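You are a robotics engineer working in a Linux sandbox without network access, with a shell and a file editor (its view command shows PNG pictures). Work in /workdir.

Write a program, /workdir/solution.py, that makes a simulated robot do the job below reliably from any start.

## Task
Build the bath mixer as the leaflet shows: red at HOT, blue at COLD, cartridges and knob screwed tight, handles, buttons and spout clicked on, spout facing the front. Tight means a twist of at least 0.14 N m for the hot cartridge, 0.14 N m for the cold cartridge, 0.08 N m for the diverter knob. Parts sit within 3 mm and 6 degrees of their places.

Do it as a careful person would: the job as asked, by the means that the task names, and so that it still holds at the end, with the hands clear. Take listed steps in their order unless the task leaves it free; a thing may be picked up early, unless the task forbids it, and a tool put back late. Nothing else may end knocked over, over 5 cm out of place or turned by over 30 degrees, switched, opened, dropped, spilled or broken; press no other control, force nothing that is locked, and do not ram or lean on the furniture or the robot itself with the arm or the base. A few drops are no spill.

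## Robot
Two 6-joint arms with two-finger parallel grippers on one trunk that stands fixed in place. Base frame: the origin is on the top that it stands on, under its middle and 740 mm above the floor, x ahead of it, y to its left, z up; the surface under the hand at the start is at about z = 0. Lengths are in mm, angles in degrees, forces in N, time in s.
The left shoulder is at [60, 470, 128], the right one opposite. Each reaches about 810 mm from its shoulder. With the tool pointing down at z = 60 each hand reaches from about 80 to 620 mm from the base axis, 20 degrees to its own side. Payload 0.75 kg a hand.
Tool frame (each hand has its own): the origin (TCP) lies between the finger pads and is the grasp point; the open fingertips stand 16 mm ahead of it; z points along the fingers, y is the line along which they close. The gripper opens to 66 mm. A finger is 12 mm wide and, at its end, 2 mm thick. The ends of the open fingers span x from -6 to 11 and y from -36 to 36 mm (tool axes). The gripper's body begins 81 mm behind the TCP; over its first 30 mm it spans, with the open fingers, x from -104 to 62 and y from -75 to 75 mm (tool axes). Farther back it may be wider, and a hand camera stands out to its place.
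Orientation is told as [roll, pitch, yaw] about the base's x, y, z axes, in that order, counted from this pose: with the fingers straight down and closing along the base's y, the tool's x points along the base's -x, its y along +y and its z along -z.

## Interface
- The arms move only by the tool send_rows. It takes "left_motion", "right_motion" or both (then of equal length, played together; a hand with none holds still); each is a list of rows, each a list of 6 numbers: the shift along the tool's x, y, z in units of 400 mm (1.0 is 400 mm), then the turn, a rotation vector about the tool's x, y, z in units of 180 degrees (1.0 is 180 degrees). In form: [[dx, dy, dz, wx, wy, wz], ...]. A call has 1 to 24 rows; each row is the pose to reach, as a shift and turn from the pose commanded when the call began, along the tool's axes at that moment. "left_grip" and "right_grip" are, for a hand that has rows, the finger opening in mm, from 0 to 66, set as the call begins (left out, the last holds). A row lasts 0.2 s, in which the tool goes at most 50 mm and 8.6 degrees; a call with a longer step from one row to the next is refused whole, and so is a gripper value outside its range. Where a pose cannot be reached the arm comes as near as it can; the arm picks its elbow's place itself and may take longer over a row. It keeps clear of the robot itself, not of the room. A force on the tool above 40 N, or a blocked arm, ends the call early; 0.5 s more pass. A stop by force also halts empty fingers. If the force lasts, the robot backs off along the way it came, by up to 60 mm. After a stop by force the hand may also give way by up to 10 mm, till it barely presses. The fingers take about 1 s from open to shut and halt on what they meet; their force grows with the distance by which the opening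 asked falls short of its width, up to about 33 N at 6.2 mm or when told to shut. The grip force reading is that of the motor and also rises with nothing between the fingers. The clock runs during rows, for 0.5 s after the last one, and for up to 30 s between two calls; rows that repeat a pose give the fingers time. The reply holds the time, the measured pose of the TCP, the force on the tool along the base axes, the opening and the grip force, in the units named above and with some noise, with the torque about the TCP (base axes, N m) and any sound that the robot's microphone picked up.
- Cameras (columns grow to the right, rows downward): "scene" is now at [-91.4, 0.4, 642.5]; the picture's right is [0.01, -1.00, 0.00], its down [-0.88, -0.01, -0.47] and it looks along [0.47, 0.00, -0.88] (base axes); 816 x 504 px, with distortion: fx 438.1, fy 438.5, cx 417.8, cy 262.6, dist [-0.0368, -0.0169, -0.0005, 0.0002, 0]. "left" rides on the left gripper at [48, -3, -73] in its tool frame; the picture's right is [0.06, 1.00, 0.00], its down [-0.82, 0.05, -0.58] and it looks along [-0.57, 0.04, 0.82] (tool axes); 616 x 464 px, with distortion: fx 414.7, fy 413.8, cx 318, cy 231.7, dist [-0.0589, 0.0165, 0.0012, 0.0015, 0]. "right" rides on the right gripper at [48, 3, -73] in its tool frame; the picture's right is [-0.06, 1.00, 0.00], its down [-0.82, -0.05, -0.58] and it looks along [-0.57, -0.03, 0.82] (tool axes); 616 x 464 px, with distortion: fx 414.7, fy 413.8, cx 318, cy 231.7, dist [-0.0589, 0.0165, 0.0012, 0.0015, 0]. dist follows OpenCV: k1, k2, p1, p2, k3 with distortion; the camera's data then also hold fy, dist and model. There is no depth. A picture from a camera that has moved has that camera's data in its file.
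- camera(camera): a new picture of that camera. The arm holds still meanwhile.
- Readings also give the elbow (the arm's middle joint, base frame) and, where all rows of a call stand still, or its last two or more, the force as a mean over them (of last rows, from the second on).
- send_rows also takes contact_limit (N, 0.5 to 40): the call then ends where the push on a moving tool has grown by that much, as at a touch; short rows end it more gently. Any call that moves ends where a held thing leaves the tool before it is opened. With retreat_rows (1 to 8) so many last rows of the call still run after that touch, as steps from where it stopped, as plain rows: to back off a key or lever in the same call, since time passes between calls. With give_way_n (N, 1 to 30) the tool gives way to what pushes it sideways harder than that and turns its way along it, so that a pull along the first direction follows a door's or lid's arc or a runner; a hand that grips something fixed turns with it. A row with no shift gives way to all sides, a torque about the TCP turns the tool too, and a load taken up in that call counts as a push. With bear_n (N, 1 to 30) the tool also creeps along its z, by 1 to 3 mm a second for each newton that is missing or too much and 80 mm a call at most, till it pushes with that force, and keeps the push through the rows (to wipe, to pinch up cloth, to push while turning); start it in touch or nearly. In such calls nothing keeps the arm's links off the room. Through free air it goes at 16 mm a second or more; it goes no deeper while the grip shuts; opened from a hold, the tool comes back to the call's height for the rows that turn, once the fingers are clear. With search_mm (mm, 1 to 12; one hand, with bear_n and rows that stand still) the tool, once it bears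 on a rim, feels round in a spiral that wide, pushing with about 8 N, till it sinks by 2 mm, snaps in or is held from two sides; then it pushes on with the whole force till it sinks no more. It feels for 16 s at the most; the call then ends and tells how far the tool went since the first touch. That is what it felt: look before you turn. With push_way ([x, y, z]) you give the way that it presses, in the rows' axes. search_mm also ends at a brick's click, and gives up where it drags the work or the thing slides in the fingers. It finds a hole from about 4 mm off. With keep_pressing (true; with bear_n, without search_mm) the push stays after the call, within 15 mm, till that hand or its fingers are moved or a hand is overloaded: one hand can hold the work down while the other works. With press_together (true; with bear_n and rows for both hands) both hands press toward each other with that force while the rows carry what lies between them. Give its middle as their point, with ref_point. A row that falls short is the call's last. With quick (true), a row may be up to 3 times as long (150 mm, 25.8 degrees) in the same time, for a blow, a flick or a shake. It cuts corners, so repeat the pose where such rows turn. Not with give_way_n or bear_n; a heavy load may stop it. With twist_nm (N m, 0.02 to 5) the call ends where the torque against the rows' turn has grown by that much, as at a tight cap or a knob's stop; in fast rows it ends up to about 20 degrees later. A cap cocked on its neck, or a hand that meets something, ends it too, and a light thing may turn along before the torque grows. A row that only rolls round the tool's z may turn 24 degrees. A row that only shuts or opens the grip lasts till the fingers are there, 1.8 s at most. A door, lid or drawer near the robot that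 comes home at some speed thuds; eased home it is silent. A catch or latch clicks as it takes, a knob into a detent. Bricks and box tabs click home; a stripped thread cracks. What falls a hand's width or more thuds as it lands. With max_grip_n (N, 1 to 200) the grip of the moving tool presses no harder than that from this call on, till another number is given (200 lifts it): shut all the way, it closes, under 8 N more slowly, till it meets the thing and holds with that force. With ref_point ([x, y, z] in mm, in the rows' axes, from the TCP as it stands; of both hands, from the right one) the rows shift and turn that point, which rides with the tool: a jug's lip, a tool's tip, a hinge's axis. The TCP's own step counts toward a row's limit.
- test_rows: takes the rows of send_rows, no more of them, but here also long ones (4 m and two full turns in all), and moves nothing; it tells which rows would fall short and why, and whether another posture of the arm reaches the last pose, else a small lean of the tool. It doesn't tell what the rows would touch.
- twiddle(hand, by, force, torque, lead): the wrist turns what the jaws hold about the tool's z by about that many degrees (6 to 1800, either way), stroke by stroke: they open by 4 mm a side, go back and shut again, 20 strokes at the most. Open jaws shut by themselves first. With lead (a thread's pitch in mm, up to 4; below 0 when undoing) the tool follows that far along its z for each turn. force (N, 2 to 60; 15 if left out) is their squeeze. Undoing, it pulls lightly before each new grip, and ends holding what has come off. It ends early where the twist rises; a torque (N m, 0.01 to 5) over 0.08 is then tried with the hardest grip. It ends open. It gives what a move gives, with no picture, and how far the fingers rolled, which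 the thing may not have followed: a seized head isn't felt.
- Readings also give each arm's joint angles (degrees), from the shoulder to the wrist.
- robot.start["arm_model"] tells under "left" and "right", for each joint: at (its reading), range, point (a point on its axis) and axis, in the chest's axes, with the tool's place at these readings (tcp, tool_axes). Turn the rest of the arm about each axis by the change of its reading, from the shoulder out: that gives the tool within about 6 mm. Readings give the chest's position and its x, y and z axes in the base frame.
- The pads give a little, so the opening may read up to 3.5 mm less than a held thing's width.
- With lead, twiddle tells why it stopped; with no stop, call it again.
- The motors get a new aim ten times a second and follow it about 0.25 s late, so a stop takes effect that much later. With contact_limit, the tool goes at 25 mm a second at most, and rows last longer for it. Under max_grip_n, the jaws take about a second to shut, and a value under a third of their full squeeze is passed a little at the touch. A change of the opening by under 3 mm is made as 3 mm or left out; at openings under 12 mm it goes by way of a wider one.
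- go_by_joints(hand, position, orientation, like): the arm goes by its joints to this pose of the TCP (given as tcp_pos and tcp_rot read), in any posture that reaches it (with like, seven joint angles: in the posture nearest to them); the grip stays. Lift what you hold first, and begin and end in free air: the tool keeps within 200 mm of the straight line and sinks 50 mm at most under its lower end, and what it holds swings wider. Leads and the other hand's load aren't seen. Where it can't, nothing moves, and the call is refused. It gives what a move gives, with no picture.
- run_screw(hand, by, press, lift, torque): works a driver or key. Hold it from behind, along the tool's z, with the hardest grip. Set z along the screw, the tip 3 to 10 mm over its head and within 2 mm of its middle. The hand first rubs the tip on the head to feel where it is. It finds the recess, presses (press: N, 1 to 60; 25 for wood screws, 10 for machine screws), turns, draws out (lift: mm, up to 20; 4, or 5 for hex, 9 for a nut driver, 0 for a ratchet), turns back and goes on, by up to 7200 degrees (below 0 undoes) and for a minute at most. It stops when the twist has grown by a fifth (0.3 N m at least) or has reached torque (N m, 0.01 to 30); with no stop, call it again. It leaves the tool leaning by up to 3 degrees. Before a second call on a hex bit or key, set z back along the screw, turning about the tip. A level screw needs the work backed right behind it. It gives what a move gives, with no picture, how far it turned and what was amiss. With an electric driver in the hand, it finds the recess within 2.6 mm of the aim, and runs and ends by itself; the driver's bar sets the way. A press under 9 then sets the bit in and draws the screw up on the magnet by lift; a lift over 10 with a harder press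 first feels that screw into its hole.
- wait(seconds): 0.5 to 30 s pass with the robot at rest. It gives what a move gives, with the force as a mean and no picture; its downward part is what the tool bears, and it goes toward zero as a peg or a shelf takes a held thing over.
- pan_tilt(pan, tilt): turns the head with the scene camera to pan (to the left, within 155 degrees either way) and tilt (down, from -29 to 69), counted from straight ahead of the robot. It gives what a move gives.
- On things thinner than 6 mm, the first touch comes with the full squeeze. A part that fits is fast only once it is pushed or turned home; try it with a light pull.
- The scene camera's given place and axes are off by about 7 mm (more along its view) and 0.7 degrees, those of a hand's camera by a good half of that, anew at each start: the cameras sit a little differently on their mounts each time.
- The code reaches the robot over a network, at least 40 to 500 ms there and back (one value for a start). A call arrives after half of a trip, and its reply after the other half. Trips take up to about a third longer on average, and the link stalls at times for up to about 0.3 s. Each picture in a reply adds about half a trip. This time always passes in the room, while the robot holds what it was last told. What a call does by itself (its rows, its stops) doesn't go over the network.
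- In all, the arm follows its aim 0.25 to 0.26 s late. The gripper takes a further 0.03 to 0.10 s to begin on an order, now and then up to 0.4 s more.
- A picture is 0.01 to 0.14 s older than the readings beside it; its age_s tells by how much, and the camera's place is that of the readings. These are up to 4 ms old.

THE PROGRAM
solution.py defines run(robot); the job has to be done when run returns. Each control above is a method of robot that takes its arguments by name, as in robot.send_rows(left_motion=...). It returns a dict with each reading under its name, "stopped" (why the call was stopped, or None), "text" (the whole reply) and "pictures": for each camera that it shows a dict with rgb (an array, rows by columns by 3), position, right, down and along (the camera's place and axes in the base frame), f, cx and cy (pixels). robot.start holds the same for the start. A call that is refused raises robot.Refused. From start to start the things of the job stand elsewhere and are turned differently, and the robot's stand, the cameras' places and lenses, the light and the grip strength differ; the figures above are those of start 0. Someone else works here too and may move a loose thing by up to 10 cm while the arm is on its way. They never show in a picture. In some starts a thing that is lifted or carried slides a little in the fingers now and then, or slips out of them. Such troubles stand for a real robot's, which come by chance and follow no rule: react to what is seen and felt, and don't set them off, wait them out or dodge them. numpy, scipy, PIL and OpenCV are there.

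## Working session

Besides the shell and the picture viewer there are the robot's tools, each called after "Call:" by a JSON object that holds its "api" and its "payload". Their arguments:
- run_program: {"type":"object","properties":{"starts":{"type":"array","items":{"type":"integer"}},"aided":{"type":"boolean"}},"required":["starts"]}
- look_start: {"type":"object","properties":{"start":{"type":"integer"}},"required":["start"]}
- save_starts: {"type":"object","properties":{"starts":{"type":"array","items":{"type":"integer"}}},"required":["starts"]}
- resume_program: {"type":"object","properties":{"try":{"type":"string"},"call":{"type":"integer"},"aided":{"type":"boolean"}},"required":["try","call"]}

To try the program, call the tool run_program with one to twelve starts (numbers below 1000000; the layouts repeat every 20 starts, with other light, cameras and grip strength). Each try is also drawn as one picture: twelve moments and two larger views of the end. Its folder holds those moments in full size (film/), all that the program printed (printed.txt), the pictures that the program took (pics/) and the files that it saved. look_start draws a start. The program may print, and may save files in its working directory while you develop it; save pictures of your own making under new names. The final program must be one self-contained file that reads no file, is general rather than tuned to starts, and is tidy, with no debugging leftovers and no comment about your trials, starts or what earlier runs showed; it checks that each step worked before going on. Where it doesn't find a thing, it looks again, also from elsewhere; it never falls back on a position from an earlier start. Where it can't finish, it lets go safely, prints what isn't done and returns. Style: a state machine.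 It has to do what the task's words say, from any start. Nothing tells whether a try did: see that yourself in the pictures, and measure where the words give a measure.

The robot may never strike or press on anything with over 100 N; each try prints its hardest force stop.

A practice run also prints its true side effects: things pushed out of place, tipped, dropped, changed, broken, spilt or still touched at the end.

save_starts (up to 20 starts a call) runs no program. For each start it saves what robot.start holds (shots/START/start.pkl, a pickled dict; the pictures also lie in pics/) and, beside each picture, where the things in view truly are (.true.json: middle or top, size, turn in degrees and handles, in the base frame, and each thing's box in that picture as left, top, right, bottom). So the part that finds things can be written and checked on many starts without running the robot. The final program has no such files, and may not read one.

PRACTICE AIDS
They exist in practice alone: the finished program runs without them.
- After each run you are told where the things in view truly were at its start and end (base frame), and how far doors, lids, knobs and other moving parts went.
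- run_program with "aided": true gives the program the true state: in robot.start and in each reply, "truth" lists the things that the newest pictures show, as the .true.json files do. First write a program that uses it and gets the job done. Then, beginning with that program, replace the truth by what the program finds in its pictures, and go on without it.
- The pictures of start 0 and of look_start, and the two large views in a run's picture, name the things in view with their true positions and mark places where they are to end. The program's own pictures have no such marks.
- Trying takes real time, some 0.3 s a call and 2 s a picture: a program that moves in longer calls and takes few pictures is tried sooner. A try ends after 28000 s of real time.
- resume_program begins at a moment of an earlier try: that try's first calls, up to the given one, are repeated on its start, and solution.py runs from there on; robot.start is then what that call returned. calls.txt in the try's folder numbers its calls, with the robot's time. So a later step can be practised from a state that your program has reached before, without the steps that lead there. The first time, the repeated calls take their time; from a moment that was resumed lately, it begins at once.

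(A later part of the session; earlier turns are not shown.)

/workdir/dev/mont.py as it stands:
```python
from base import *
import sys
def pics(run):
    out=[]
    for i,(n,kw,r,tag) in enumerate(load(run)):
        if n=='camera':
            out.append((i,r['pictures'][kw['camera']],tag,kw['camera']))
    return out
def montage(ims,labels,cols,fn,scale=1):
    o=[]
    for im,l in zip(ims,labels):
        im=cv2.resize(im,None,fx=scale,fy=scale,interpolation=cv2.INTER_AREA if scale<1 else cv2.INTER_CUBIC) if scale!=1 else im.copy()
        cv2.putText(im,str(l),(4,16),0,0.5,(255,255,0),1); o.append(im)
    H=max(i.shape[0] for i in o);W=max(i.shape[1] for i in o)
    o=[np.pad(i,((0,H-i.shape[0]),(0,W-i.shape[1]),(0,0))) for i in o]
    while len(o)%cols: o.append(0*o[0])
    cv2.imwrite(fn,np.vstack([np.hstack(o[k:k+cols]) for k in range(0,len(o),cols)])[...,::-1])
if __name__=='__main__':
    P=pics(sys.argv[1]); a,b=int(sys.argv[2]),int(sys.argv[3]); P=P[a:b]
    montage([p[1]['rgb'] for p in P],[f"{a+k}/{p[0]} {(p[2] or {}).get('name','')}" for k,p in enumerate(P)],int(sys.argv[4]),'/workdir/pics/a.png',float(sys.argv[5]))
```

```bash
cd /workdir/dev; cat src/60_planning*
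```

```text
# ---------------------------------------------------------------- planning

PAD_MIDDLE = 12.0       # the jaws bear on a part this far ahead of the TCP
HOVER = 11.0            # the hand looks last from this far over where it will touch
RELAY_COST = 14.0       # setting a part down on the way is worth this much awkwardness


def grasp(shape, yaw, lean):
    """The tool's pose in a part's frame; it leans about the line along which the jaws close."""
    axes = rotation(yaw * Z) @ DOWN @ rotation(lean * Y)
    return Pose((shape.tips + TIPS - PAD_MIDDLE) * Z, axes) @ Pose([-shape.seat, 0, -PAD_MIDDLE])


def grasp_yaws(thing):
    shape = thing.shape
    if thing.pose.tilt > 20 and thing.pose.tilt < 160:
        level = heading(np.cross(Z, thing.pose.R.T @ Z)) - 90
        return [level, level + 180]
    if shape is SPOUT:
        return [shape.jaws + offset for offset in (0, -9, 9)]
    return shape.jaws + np.arange(0, 360, shape.period or 15)


def opening(shape):
    return min(shape.width + 20, OPEN)


def backed_off(thing, tool):
    """The tool drawn back along its axis till the fingertips are clear of the thing."""
    local = tool.inv()(thing.pose(thing.shape.hull))
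    between = local[np.abs(local[:, 0]) < 30]
    return tool @ Pose(-Z * (TIPS - between[:, 2].min() + HOVER))


def aloft(arm, pose, level, radius=1e3):
    """The pose raised to that level and drawn toward the shoulder till it is within reach and radius."""
    pose = pose.shifted(max(level - pose.p[2], 0) * Z)
    inward = (arm.chain.shoulder - pose.p) * [1, 1, 0]
    for drawn in np.arange(max(norm(inward) - radius, 0), max(norm(inward) - 200, 1), 8):
        if arm.reaches(pose.shifted(unit(inward) * drawn)):
            return pose.shifted(unit(inward) * drawn)
    return pose


def awkwardness(arm, poses, gap, solids):
    """How near the arm comes to its limits and to other things at these poses; inf if too near."""
    joints = np.array([arm.joints(pose) for pose in poses])
    if not np.all((joints > JOINT_LOW) & (joints < JOINT_HIGH)):
        return np.inf
    room = np.min([arm.room(q, gap, solids) for q in joints[:2]], axis=0)
    if room.min() < 0.5:
        return np.inf
    crowding = np.maximum(12 - room[1:], 0)
    return (0.1 * (crowding ** 2).max() + np.abs(joints[0, 5]) / 70 + max(40 - joints[:, 2].min(), 0) / 3
            + max(joints[:, 4].max() - 110, 0) / 3)


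@dataclass
class Plan:
    """How to move a thing: grip is the tool in its frame, target its pose when it is down."""
    arm: Arm
    thing: Thing
    grip: Pose
    target: Pose
    cost: float
    final: bool = True


class Planner:
    """Chooses the arm, the grip and the way for moving one thing."""

    def __init__(self, table, arms):
        self.table, self.arms = table, arms

    def lift(self, thing):
        """How far a thing has to go straight up before it is free."""
        return 12 + (thing.shape.tips if self.table.levels(thing.shape, thing.pose.p[None])[0] > 0 else 0)

    def pick_cost(self, arm, thing, grip):
        tool = thing.pose @ grip
        poses = [tool, backed_off(thing, tool), tool.shifted(self.lift(thing) * Z)]
        return awkwardness(arm, poses, opening(thing.shape), self.table.solids([thing]) + thing.solids)

    def put_cost(self, arm, thing, grip, target, rise):
        tool, there = target @ grip, Thing(thing.shape, target)
        poses = [tool, backed_off(there, tool), tool.shifted(rise * Z)]
        return awkwardness(arm, poses, thing.shape.width + 14, self.table.solids([thing]))

    def best_pick(self, arm, thing, lean):
        grips = [grasp(thing.shape, yaw, lean) for yaw in grasp_yaws(thing)]
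        return min(((self.pick_cost(arm, thing, grip), grip) for grip in grips), key=lambda pair: pair[0])

    def best_put(self, arm, thing, grip, step):
        """The best of the equal ways in which a part can go onto the body."""
        spacing = thing.shape.period if step.clicks and thing.shape.period else 20
        options = []
        for yaw in np.arange(0, 360, spacing):
            target = self.table.body @ Pose.upright([*step.at, step.rest], yaw)
            cost = self.put_cost(arm, thing, grip, target, step.over + HOVER - step.rest)
            if step.twist:
                cost += max(arm.joints(target @ grip)[5] + 20, 0) / 30
            options.append((cost, target))
        return min(options, key=lambda pair: pair[0])

    def mounting(self, step, thing):
        """The plan that brings a part onto the body or, failing that, to a better place on the table."""
        shape, plans, finishers = thing.shape, [], []
        standing = Thing(shape, Pose.upright(thing.pose.p * [1, 1, 0]))
        for lean in (0, -4, 4, -8, 8, -12, 12):
            price = abs(lean) * (2.0 if step.twist or shape is HANDLE else 0.7)
            for arm in self.arms:
                if price >= min([plan.cost for plan in plans], default=np.inf):
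                    continue
                pick, grip = self.best_pick(arm, thing, lean) if thing.pose.tilt < 10 else (np.inf, None)
                if pick == np.inf:
                    grip = grasp(shape, grasp_yaws(standing)[0], lean)
                put, target = self.best_put(arm, thing, grip, step)
                finishers.append((price + put, arm, lean))
                plans.append(Plan(arm, thing, grip, target, price + pick + put))
        direct = min(plans, key=lambda plan: plan.cost)
        cost, finisher, lean = min(finishers, key=lambda item: item[0])
        if direct.cost > cost + RELAY_COST * (1 + 2 * thing.moves):
            relay = self.relay(thing, self.table.body([*step.at, 0]), finisher, lean)
            if relay:
                return relay
        return direct if direct.cost < np.inf else None

    def free_spots(self, thing, near):
        """Places on the table with room for a thing and a hand, those on its way first."""
        spots = np.mgrid[110:520:20, -400:401:20, 10:11].reshape(3, -1).T.astype(float)
        solids = self.table.solids([thing])[1:]
        room = np.min([solid.distance(spots) for solid in solids], axis=0) - thing.shape.radius
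        spots, room = spots[room > 22] * [1, 1, 0], room[room > 22]
        way = np.linalg.norm(spots - thing.pose.p, axis=1) / 2 + np.linalg.norm(spots - near, axis=1)
        return spots[np.argsort(way + 4 * np.maximum(50 - room, 0))]

    def relay(self, thing, near, finisher, final_lean):
        """Stands a part on the table where the finishing arm can take it."""
        shape, spots = thing.shape, self.free_spots(thing, near)
        tilt = 0 if thing.pose.tilt < 20 else thing.pose.tilt
        leans = sorted(np.arange(-100, 101, 5), key=lambda lean: abs(abs(lean) - tilt / 2))[:15]
        handy = {}
        for lean in leans:
            plans = []
            for arm in self.arms:
                pick, grip = self.best_pick(arm, thing, lean)
                within = [k for k, spot in enumerate(spots) if pick < np.inf and all(
                    norm((spot - a.chain.shoulder)[:2]) < 545 for a in (arm, finisher))]
                for rank, k in enumerate(within[:12]):
                    if k not in handy:
                        handy[k] = self.handiness(finisher, thing, spots[k], final_lean)
                    if handy[k] == np.inf:
                        continue
                    for yaw in np.arange(0, 360, 30):
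                        target = Pose.upright(spots[k], yaw)
                        cost = pick + handy[k] + self.put_cost(arm, thing, grip, target, 20) + rank / 2
                        plans.append(Plan(arm, thing, grip, target, cost, final=False))
                    if min(plan.cost for plan in plans) < pick + 10:
                        break
            best = min(plans, key=lambda plan: plan.cost, default=None)
            if best and best.cost < np.inf:
                return best
        return None

    def handiness(self, arm, thing, spot, lean):
        """What it would cost an arm to pick the thing from that spot."""
        before, thing.pose = thing.pose, Pose.upright(spot)
        cost = self.best_pick(arm, thing, lean)[0]
        thing.pose = before
        return cost


def route(arm, goal, solids, load=None):
    """Legs of joint paths to the goal: up, across and down, as low as is safe. None if there is no way."""
    start, ends = arm.tool, [arm.q, arm.joints(goal)]
    end_room = [arm.room(q, arm.gap, solids, load).min() for q in ends]
    best = np.inf, None
    for level, radius in [(level, 1e3) for level in (0, 100, 135, 170, 205, 240)] + [(240, 380), (280, 280)]:
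        up, over = aloft(arm, start, level, radius), aloft(arm, goal, level, radius)
        first, last = arm.joints(up), arm.joints(over)
        count = int(np.max(np.abs(last - first) * np.maximum(LEVER, 2)) / 26) + 1
        legs = [arm.straight(start, up), list(np.linspace(first, last, count + 1)[1:]), arm.straight(over, goal)]
        path = [q for leg in legs for q in leg]
        if not np.all((np.array(path) > JOINT_LOW - 4) & (np.array(path) < JOINT_HIGH + 2)):
            continue
        shortfall = 0.0
        for q in path:
            room = arm.room(q, arm.gap, solids, load).min()
            wanted = min([26] + [ease + 0.3 * norm((q - end) * LEVER) for ease, end in zip(end_room, ends)])
            shortfall += max(wanted - room, 0) ** 2 if room > min(2, *end_room) - 1 else np.inf
        if shortfall + level / 10 < best[0]:
            moving = [norm(up.p - start.p) > 3, True, norm(over.p - goal.p) > 3]
            best = shortfall + level / 10, [leg for leg, moves in zip(legs, moving) if moves]
        if shortfall < 4:
            break
    return best[1]
```

```bash
cd /workdir/dev; cat src/70_job*
```

```text
# ---------------------------------------------------------------- the job

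class State(Enum):
    SURVEY = auto()         # find the body and the loose things with the head camera
    CALIBRATE = auto()      # learn each arm's errors from pictures of the body
    CHOOSE = auto()         # take the next step of the leaflet and a part for it
    SEARCH = auto()         # look round for a part that is not where it was
    APPROACH = auto()       # go over the part and find it with the hand camera
    GRASP = auto()
    CARRY = auto()
    SET_DOWN = auto()       # stand it on the table for the other arm or another grip
    INSERT = auto()
    SCREW = auto()
    PRESS = auto()
    CHECK = auto()          # let go and see that the part is home
    FINISH = auto()
    END = auto()


class Trouble(Exception):
    """Something did not work; the state tells where to go on."""

    def __init__(self, what, state=State.CHOOSE):
        super().__init__(what)
        self.state = state


HEAD_VIEWS = ((0, 58), (25, 55), (-25, 55), (0, 45), (55, 62), (-55, 62), (0, 69))
MOST_TROUBLES = 8           # in one step
SCREW_GRIP = 15             # N; the jaws slip on a part before its thread can come to harm
PITCH = 2.0


class Job:
    def __init__(self, robot):
        self.robot = robot
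        self.arms = [Arm(robot, "left"), Arm(robot, "right")]
        self.table = Table([arm.chain.shoulder for arm in self.arms])
        self.planner = Planner(self.table, self.arms)
        self.steps = leaflet_steps()
        self.step = self.thing = self.plan = None
        self.held = None            # the pose of the thing in the hand, in the tool's frame
        self.parked = set()
        self.troubles = 0

    def run(self, state=State.SURVEY):
        while state is not State.END:
            #D state = dev_state(self, state)
            try:
                state = getattr(self, state.name.lower())()
            except (Trouble, self.robot.Refused) as trouble:
                self.troubles += 1
                print(f"{self.step.name if self.step else 'start'}: {trouble}")
                if state is State.FINISH:
                    break
                state = getattr(trouble, "state", State.CHOOSE)
                if self.troubles > MOST_TROUBLES:
                    state = State.FINISH
        undone = [step.name for step in self.steps if step not in self.table.mounted]
        print("Not done: " + ", ".join(undone) if undone else "The mixer is built.")

    @property
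    def arm(self):
        return self.plan.arm

    # ---- getting about

    def travel(self, arm, goal):
        """Takes an arm to a pose, after the other one has made way."""
        for other in self.arms:
            if other is not arm and other not in self.parked:
                self.park(other)
        self.parked.discard(arm)
        self.go(arm, goal)

    def go(self, arm, goal):
        carrying = self.held is not None and arm is self.arm
        load = self.held(self.thing.shape.hull) if carrying else None
        solids = self.table.solids([self.thing] if carrying else [])
        legs = route(arm, goal, solids + [s for other in self.arms if other is not arm for s in other.solids()], load)
        if legs is None:
            raise Trouble("no free way for the arm", State.SEARCH)
        for leg in legs:
            if not arm.follow(leg, 32 if carrying else 44):
                raise Trouble(f"the arm was {arm.reply['stopped']}", State.SEARCH)

    def park(self, arm):
        if arm not in self.parked:
            side = np.sign(arm.chain.shoulder[1])
            self.go(arm, Pose(arm.chain.shoulder + [110, 190 * side, 110], rotation(60 * side * Z) @ DOWN))
            self.parked.add(arm)

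    # ---- looking

    def head_views(self):
        """Pictures of the head camera from one direction after another, levelled by the body in them."""
        for arm in self.arms:
            self.park(arm)
        for pan, tilt in HEAD_VIEWS:
            self.robot.pan_tilt(pan=pan, tilt=tilt)
            view = View(self.robot.camera(camera="scene")["pictures"]["scene"])
            view.screens = [solid for arm in self.arms for solid in arm.solids()]
            fit = find_body(view, self.table.assembly_outline)
            #D dev('head', fit.pose.p, fit.pose.yaw, fit.support, fit.count)
            if fit.support > 0.4:
                view.pose = view.pose.shifted(-fit.pose.p * Z)
                yield view, Pose.upright(fit.pose.p * [1, 1, 0], fit.pose.yaw)

    def sight_body(self, view, screens=()):
        """The body as a hand's picture shows it, level, and true at the place of this step."""
        body, outline = self.table.body, self.table.assembly_outline
        for doubt in (1, 3):
            fit = fit_body(view, outline, body, doubt, screens)
            fit = refine(view, outline, fit.pose, 3 * doubt, 0.3 * doubt, screens, (2,), body)
            at = np.array([*self.step.at, self.step.entry])
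            #D dev('body', fit.pose(at) - body(at), wrap(fit.pose.yaw - body.yaw), fit.support, fit.count)
            if fit.support > 0.45 and fit.count > 50:
                return Pose.upright(fit.pose(at), fit.pose.yaw) @ Pose(-at)
        raise Trouble("the body is not where it was", State.SEARCH)

    def sight_held(self):
        """Measures how the thing lies in the hand. Gives the picture."""
        arm, shape = self.arm, self.thing.shape
        if arm.gap < shape.width - 7:
            self.lose("the part slipped out of the hand")
        view = arm.look()
        pose, view.pose = view.pose, arm.camera(arm.errors)
        guesses = [self.held.shifted(Z * slide) for slide in (-3, 0, 3)]
        seen = fit_thing(view, shape, guesses, 7, shift=(3, 1, 4), turn=(1, 3, 3), level=False)
        view.pose = pose
        #D dev('held', seen.pose.p - self.held.p, rotation_vector(seen.pose.R @ self.held.R.T), seen.support, seen.score, seen.redness, arm.gap)
        if seen.support > 0.4:
            self.held = seen.pose
        return view

    def lose(self, what):
        self.held = None
        self.table.loose.remove(self.thing)
        raise Trouble(what, State.SEARCH)

    # ---- the states

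    def survey(self):
        for view, body in self.head_views():
            moved = norm(body.p - self.table.body.p) > 4 or abs(wrap(body.yaw - self.table.body.yaw)) > 2
            if moved:
                self.table.body = body
            leaflet = find_leaflet(view)
            self.table.leaflet = leaflet_solids(leaflet) if leaflet else []
            self.table.loose = []
            self.table.survey(view)
            #D dev_table(self)
            return State.CALIBRATE if moved else State.CHOOSE
        raise Trouble("the mixer body is not in sight", State.SURVEY)

    def calibrate(self):
        body = self.table.body
        for arm in self.arms:
            arm.sightings = []
            out = (body.p - arm.chain.shoulder) * [1, 1, 0]
            radius = min(norm(out) - 70, 460)
            for back, height, turn, doubt in ((0, 200, 0, 5), (120, 170, 15, 2)):
                place = arm.chain.shoulder * [1, 1, 0] + unit(out) * (radius - back) + height * Z
                self.travel(arm, Pose(place, rotation((heading(out) + turn) * Z) @ DOWN))
                fit = fit_body(arm.look(), self.table.assembly_outline, body, doubt)
                #D dev('calibrate', fit.pose.p - body.p, fit.support, fit.count)
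                if fit.support < 0.45:
                    raise Trouble("the hand camera does not find the body", State.SURVEY)
                arm.calibrate(fit, body)
        return State.SURVEY

    def choose(self):
        step = next((step for step in self.steps if step not in self.table.mounted), None)
        if step is None:
            return State.FINISH
        if step is not self.step:
            self.step, self.troubles = step, 0
        things = [thing for thing in self.table.loose
                  if thing.shape is step.shape and thing.colour in (0, step.colour)]
        if not things:
            raise Trouble("the part is not in sight", State.SEARCH)
        side = self.table.body.R[:, 1] * np.sign(step.at[1])
        self.thing = max(things, key=lambda thing: (thing.colour != 0, thing.moves, thing.redness * step.colour,
                                                    thing.pose.p @ side))
        self.make_plan()
        return State.APPROACH

    def make_plan(self):
        plan = self.planner.mounting(self.step, self.thing)
        if plan is None:
            raise Trouble("no hand can take the part", State.SEARCH)
        self.plan = plan
        #D dev('plan', self.step.name, plan.arm.side, plan.final, plan.cost, self.thing.pose.p, plan.target.p, plan.arm.joints(self.thing.pose @ plan.grip), plan.arm.joints(plan.target @ plan.grip), angle_between(plan.grip.R[:, 2], -Z))

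    def search(self):
        known, self.table.loose = self.table.loose, []
        for view, body in self.head_views():
            if norm(body.p - self.table.body.p) > 8 and not self.table.loose:
                self.table.body = body
            self.table.survey(view)
            if self.table.missing(self.step.shape) == 0:
                break
        self.table.recall(known)
        #D dev_table(self)
        return State.CHOOSE

    def approach(self):
        arm, thing = self.arm, self.thing
        hover = backed_off(thing, thing.pose @ self.plan.grip)
        self.travel(arm, aloft(arm, hover, hover.p[2] + 45))
        arm.open(opening(thing.shape))
        view = arm.look()
        if not self.table.update(view, thing, 22):
            self.table.loose.remove(thing)
            self.table.survey(view, [thing.shape])
            found = self.table.missing(thing.shape) == 0
            raise Trouble("the part is not where it was", State.CHOOSE if found else State.SEARCH)
        if thing.colour == -self.step.colour != 0:
            return State.CHOOSE
        self.make_plan()
        return State.GRASP if self.arm is arm else State.APPROACH

    def grasp(self):
        arm, thing, grip = self.arm, self.thing, self.plan.grip
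        self.travel(arm, backed_off(thing, thing.pose @ grip))
        if not self.table.update(arm.look(), thing, 6):
            raise Trouble("the part is not under the hand", State.APPROACH)
        if thing.colour == -self.step.colour != 0:
            return State.CHOOSE
        tool = thing.pose @ grip
        arm.settle(backed_off(thing, tool), 2, 6, 2)
        arm.move(tool @ Pose(-4 * Z), 12)
        arm.settle(tool)
        #D dev('at grasp', (tool.inv() @ arm.tool).p)
        arm.shut()
        if not -6 < arm.gap - thing.shape.width < 5:
            gap = arm.gap
            self.let_go(thing)
            raise Trouble(f"the jaws closed to {gap:.0f} mm", State.APPROACH)
        self.held = arm.tool.inv() @ thing.pose
        self.held.p[1] = (grip.inv()).p[1]
        arm.move(arm.tool.shifted(self.planner.lift(thing) * Z), 12)
        return State.CARRY

    def carry(self):
        arm, plan = self.arm, self.plan
        self.sight_held()
        height = (self.step.over - plan.target.p[2] if plan.final else 8) + HOVER
        self.travel(arm, aloft(arm, plan.target.shifted(height * Z) @ self.held.inv(), 0))
        return State.INSERT if plan.final else State.SET_DOWN

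    def set_down(self):
        arm, thing = self.arm, self.thing
        self.sight_held()
        self.lower(self.plan.target @ self.held.inv(), 0, -2)
        thing.pose = arm.tool @ self.held
        thing.pose = Pose(thing.pose.p * [1, 1, 0] + self.plan.target.p * Z, self.plan.target.R)
        thing.moves += 1
        self.let_go(thing)
        return State.CHOOSE

    def insert(self):
        arm, step = self.arm, self.step
        yaw = self.plan.target.yaw - self.table.body.yaw
        for _ in range(3):
            view = self.sight_held()
            body = self.sight_body(view, step.shape.at(arm.tool @ self.held))
            self.plan.target = body @ Pose.upright([*step.at, step.rest], yaw)
            tool = self.plan.target @ self.held.inv()
            above = tool.shifted((step.over + HOVER - step.rest) * Z)
            if norm((above.p - arm.tool.p)[:2]) < 4 and norm(rotation_vector(above.R @ arm.tool.R.T)) < 3:
                break
            arm.settle(above, 1.5, 4, 2)
        depth = step.entry - step.rest
        first = max(depth - 7, 0)
        if self.lower(tool, depth, first - 1) > first + 2.5:
            #D dev('seek')
            arm.bear(10, 4)
            #D dev_reply(arm)
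        left = self.lower(tool, None, -1)
        if left > 3 and not (step.clicks and left < depth - 5):
            arm.relax()
            arm.move(above, 10)
            raise Trouble(f"the part stopped {left:.0f} mm short", State.INSERT)
        return State.SCREW if step.twist else State.PRESS if step.clicks else State.CHECK

    def lower(self, tool, touch, end):
        """Lowers the tool along the vertical through that pose, to the height end over it.

        It lines up over the height touch first. Gives the height at which it stays.
        """
        arm = self.arm

        def height():
            return arm.tool.p[2] - tool.p[2]

        if touch is not None:
            arm.move(tool.shifted((touch + 6) * Z), 8)
            for _ in range(4):
                if norm((arm.tool.p - tool.p)[:2]) < 0.5 or height() < touch + 1:
                    break
                arm.creep(arm.tool.toward(tool.shifted((height() - 1) * Z), 0.8))
            #D dev('lined up', arm.tool.p - tool.p - touch * Z)
        for most in (30, 4):
            if height() > end + 2:
                arm.creep(tool.shifted(max(end, height() - most) * Z))
                #D dev('lowered', arm.tool.p - tool.p, arm.reply[arm.side + '_wrist_force'])
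        return height()

    def screw(self):
        arm, step, shape = self.arm, self.step, self.step.shape
        arm.shut(SCREW_GRIP)
        grip, turned = self.plan.grip, 0.0
        lean = self.plan.target @ grip
        while turned < 2000:
            start = arm.q[5]
            free = arm.roll(140 - arm.aim[5], twist_nm=0.12)
            turned += arm.q[5] - start
            #D dev('stroke', turned, arm.twist, arm.tool.p - lean.p, arm.gap, arm.reply['stopped'])
            if not free and self.tighten():
                break
            sunk = min(turned / 360 * PITCH, step.rest - step.home)
            back = shape.period * ((arm.q[5] + 165) // shape.period)
            self.regrip(lean.shifted(-(sunk + 0.5) * Z), arm.q[5] - back)
        else:
            self.let_go(Thing(shape, self.plan.target))
            raise Trouble("the thread does not take", State.SEARCH)
        self.plan.target = Pose(self.plan.target.p, (arm.tool @ self.held).R)
        return State.CHECK

    def regrip(self, tool, roll):
        """Opens, rolls back to that angle about the axis of the tool at this pose, and grips again."""
        arm = self.arm
        arm.open(self.step.shape.width + 13)
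        arm.roll(roll - arm.q[5])
        axis = tool(PAD_MIDDLE * Z)
        tool = arm.actual(np.r_[arm.joints(tool)[:5], roll])
        arm.settle(tool.shifted(axis - tool(PAD_MIDDLE * Z)), 1.2, 2.2, 3)
        arm.shut(SCREW_GRIP)

    def tighten(self):
        """Turns on in small steps. Tells whether the twist has grown to what is wanted."""
        arm = self.arm
        while arm.twist < self.step.twist:
            if arm.aim[5] > 168:
                return False
            arm.roll(3)
            #D dev('tighten', arm.q[5], arm.twist, arm.gap)
        return True

    def press(self):
        arm = self.arm
        for force in (22, 32):
            snapped = arm.bear(force, 1)
            #D dev_reply(arm)
            if snapped:
                return State.CHECK
        raise Trouble("no click", State.CHECK)

    def let_go(self, thing):
        arm = self.arm
        arm.relax()
        arm.open(thing.shape.width + 14)
        self.held = None
        arm.move(backed_off(thing, arm.tool), 12)

    def check(self):
        arm, step, thing = self.arm, self.step, self.thing
        thing.pose = self.plan.target
        self.let_go(thing)
        view = arm.look()
        body = self.sight_body(view, thing.solids)
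        home = Pose.upright(body([*step.at, step.home]), thing.pose.yaw)
        screens = [solid.at(body) for solid in BODY_SOLIDS] if step.shape is not SEAT else []
        seen = fit_thing(view, step.shape, [home.shifted(up * Z) for up in (0, 3, 6)], 3, screens, (1, 1, 4))
        #D dev('check', seen.pose.p - home.p, wrap(seen.pose.yaw - body.yaw, step.shape.period or 1), seen.support, seen.score, seen.redness)
        self.table.loose.remove(thing)
        self.table.mounted[step] = Thing(step.shape, Pose.upright([*step.at, step.home], seen.pose.yaw - body.yaw))
        print(f"{step.name}: mounted")
        return State.CHOOSE

    def finish(self):
        for arm in self.arms:
            self.park(arm)
        return State.END


def run(robot):
    Job(robot).run()
```

```bash
cd /workdir/dev; cat build.py devhooks.py ed.py cp.py dv.py
```

```text
"""build.py            -> lib.py
build.py final      -> self-contained solution.py
build.py dev [checkpoint|-] [until] -> solution.py stub running lib with dev hooks
build.py eN.py      -> stub + experiment"""
import glob,sys,os,re
d=os.path.dirname(os.path.abspath(__file__))
src='\n\n'.join(open(f).read() for f in sorted(glob.glob(d+'/src/*.py')))
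open(d+'/lib.py','w').write(src.replace('#D ','')+'\n\n'+open(d+'/devhooks.py').read())
head="import sys\nsys.path.insert(0,'/workdir/dev')\nfrom lib import *\n"
a=sys.argv[1:]+[None]*3
if a[0]=='final': open(d+'/../solution.py','w').write(re.sub(r'^ *#D .*\n','',src,flags=re.M))
elif a[0]=='dev':
    ck=None
    if a[1] and a[1]!='-': r,n=a[1].split(':'); ck=sorted(glob.glob(f'/workdir/runs/{r}*/ck/{n}*.ck'),key=os.path.getmtime)[0]; print(ck)
    open(d+'/../solution.py','w').write(head+f"def run(robot): dev_run(robot,{ck!r},{a[2]})\n")
elif a[0]: open(d+'/../solution.py','w').write(head+open(d+'/'+a[0]).read())
import pickle as _pk, os as _os, json as _json, sys as _sys
_DEV={'robot':None,'file':None}
def _fmt(v):
    if isinstance(v,(float,np.floating)): return '%.2f'%v if abs(v)<3 else '%.1f'%v
    if isinstance(v,(np.ndarray,list)): return '['+' '.join('%.1f'%x for x in np.ravel(v))+']'
    return str(v)
def dev(*a):
    r=_DEV['robot']
    if _DEV['file'] is None: _DEV['file']=open('dev.txt','w') if r is not None else _sys.stdout
    print(getattr(r,'n',0),*[_fmt(v) for v in a],file=_DEV['file'],flush=True)
def dev_reply(arm):
    r=arm.reply; dev('reply t',r['time_s'],r[arm.side+'_wrist_force'],arm.gap,' | '.join(l[:110] for l in r['text'].split('\n') if not l.startswith(('left_','right_','time_s','chest','head')) and 'allow a turn' not in l))
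def dev_table(job):
    dev('table',job.table.body.p,' '.join('%s%d(%.0f,%.0f%s)'%(t.shape.name.split()[-1][:3],100*t.score,*t.pose.p[:2],',T%.0f'%t.pose.tilt if t.pose.tilt>10 else '') for t in job.table.loose),'MISSING',*[s.name for s in STOCK if job.table.missing(s)])
class _P(_pk.Pickler):
    def persistent_id(s,o):
        if o is _DEV['robot']: return 'robot'
        if isinstance(o,Shape): return o.name
        if isinstance(o,Step): return 'step '+o.name
def dev_state(job,state):
    r=_DEV['robot']
    if r is None: return state
    dev('--',state.name,job.step.name if job.step else '','t',max(a.reply['time_s'] for a in job.arms))
    _os.makedirs('ck',exist_ok=True); _P(open('ck/%d_%s.ck'%(r.n,state.name),'wb')).dump((job.__dict__,state.name))
    return state
def dev_load(path,robot):
    steps=leaflet_steps()
    class U(_pk.Unpickler):
        def persistent_load(s,k):
            if k=='robot': return robot
            if k.startswith('step '): return [t for t in steps if t.name==k[5:]][0]
            return [h for h in STOCK if h.name==k][0]
    d,state=U(open(path,'rb')).load(); job=Job.__new__(Job); job.__dict__.update(d); return job,State[state]
def dev_run(robot,resume=None,until=None):
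    from base import Log
    robot=_DEV['robot']=Log(robot)
    if resume:
        job,state=dev_load(resume,robot); robot.n=int(_os.path.basename(resume).split('_')[0])
    else: job,state=Job(robot),State.SURVEY
    if until: job.steps=job.steps[:until]
    import builtins
    globals()['print']=lambda *a,**k:(builtins.print(*a,**k),None if k else dev('PRINT',*a))
    job.run(state)
def sub(p,*pairs):
    p='/workdir/dev/src/'+p; s=open(p).read()
    for a,b in pairs:
        assert s.count(a)>=1,a
        s=s.replace(a,b)
    open(p,'w').write(s)
"""cp.py run calls cols scale [crop] [gamma]: montage of the pictures at these call numbers"""
from mont import *
import glob
run=glob.glob('/workdir/runs/'+sys.argv[1]+'*')[0]; L=load(run,False)
n0=int(open(run+'/dev.txt').readline().split()[0])
ks=[int(k) for k in sys.argv[2].split(',')]
crop=[int(v) for v in sys.argv[5].split(',')] if len(sys.argv)>5 else [0,0,2000,2000]
g=float(sys.argv[6]) if len(sys.argv)>6 else 1
ims=[]
for k in ks:
    j=k-n0
    while L[j][0]!='camera': j-=1
    im=cv2.imdecode(np.frombuffer(list(L[j][2]['pictures'].values())[0]['rgb'],np.uint8),1)
    ims.append(((im[crop[1]:crop[3],crop[0]:crop[2]]/255.)**g*255).astype(np.uint8))
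montage(ims,ks,int(sys.argv[3]),'/workdir/pics/a.png',float(sys.argv[4]))
from lib import *
import pickle, json, time
from base import load
from mont import montage
np.set_printoptions(suppress=True,linewidth=200,precision=2)
class Fake:
    def __init__(s,st): s.start=st
def replay(run):
    """yields (index, arm, view, tag, truth) with the arm's state at each hand picture"""
    L=load(run); st=L[0][2]; arms={h:Arm(Fake(st),h) for h in('left','right')}
    for i,(n,kw,r,tag) in enumerate(L):
        if 'left_tcp_pos' in r:
            for a in arms.values(): a.note(r)
        if n=='camera' and kw['camera']!='scene':
            a=arms[kw['camera']]; v=View(r['pictures'][a.side]); a.place_view(v)
            yield i,a,v,tag or {},r.get('truth')
def draw(v,curve,col=(0,255,0),z=1,im=None):
    if im is None: im=cv2.resize(v.rgb,None,fx=z,fy=z,interpolation=cv2.INTER_CUBIC)
    uv=v.project(curve[:,:3]); uv=uv[v.shows(uv,0)]
    for p in (uv+.5)*z-.5: cv2.circle(im,(int(p[0]*16),int(p[1]*16)),12,col,-1,cv2.LINE_AA,4)
    return im
def truth_of(i):
    return json.load(open(f'/workdir/shots/{i}/pics/000_scene.true.json'))
def run_truth(run):
    out={}
    for n,kw,r,tag in load(run,False):
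        for t in r.get('truth') or []:
            if not any(o['name']==t['name'] and norm(np.subtract(o['centre'],t['centre']))<15 for o in out.values()): out[len(out)]=t
    return list(out.values())
def true_body(run):
    p=find_body(View([r for n,kw,r,t in load(run) if 'scene' in (r.get('pictures') or {})][-1 if 0 else 0]['pictures']['scene'])).pose.p
    return Pose([round((p[0]-20)/50)*50+20,round(p[1]/50)*50,0])
def things(i):
    return json.load(open(f'/workdir/shots/{i}/pics/000_scene.true.json'))['things']
def scene(i):
    return View(pickle.load(open(f'/workdir/shots/{i}/start.pkl','rb'))['pictures']['scene'])
def ortho(v,origin,ex,ey,x0,x1,y0,y1,s=9,gamma=.8):
    xs=np.arange(x0*s,x1*s)/s; ys=np.arange(y1*s,y0*s,-1)/s
    P=origin+xs[None,:,None]*ex+ys[:,None,None]*ey
    im=cv2.remap(((v.rgb/255.)**gamma*255).astype(np.uint8),v.project(P).astype(np.float32),None,cv2.INTER_CUBIC)
    step=5 if s>5 else 10
    for x in range(x0,x1):
        for y in range(y0,y1):
            if x%step==0 and y%step==0: cv2.drawMarker(im,(int((x-x0)*s),int((y1-y)*s)),(0,0,255) if x%(2*step) or y%(2*step) else (255,0,255),cv2.MARKER_CROSS,5)
            if x==x0 and y%(2*step)==0: cv2.putText(im,str(y),(0,int((y1-y)*s)+4),0,.4,(0,0,0))
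            if y==y0 and x%(2*step)==0: cv2.putText(im,str(x),(int((x-x0)*s)-6,im.shape[0]-2),0,.4,(0,0,0))
    return im
```

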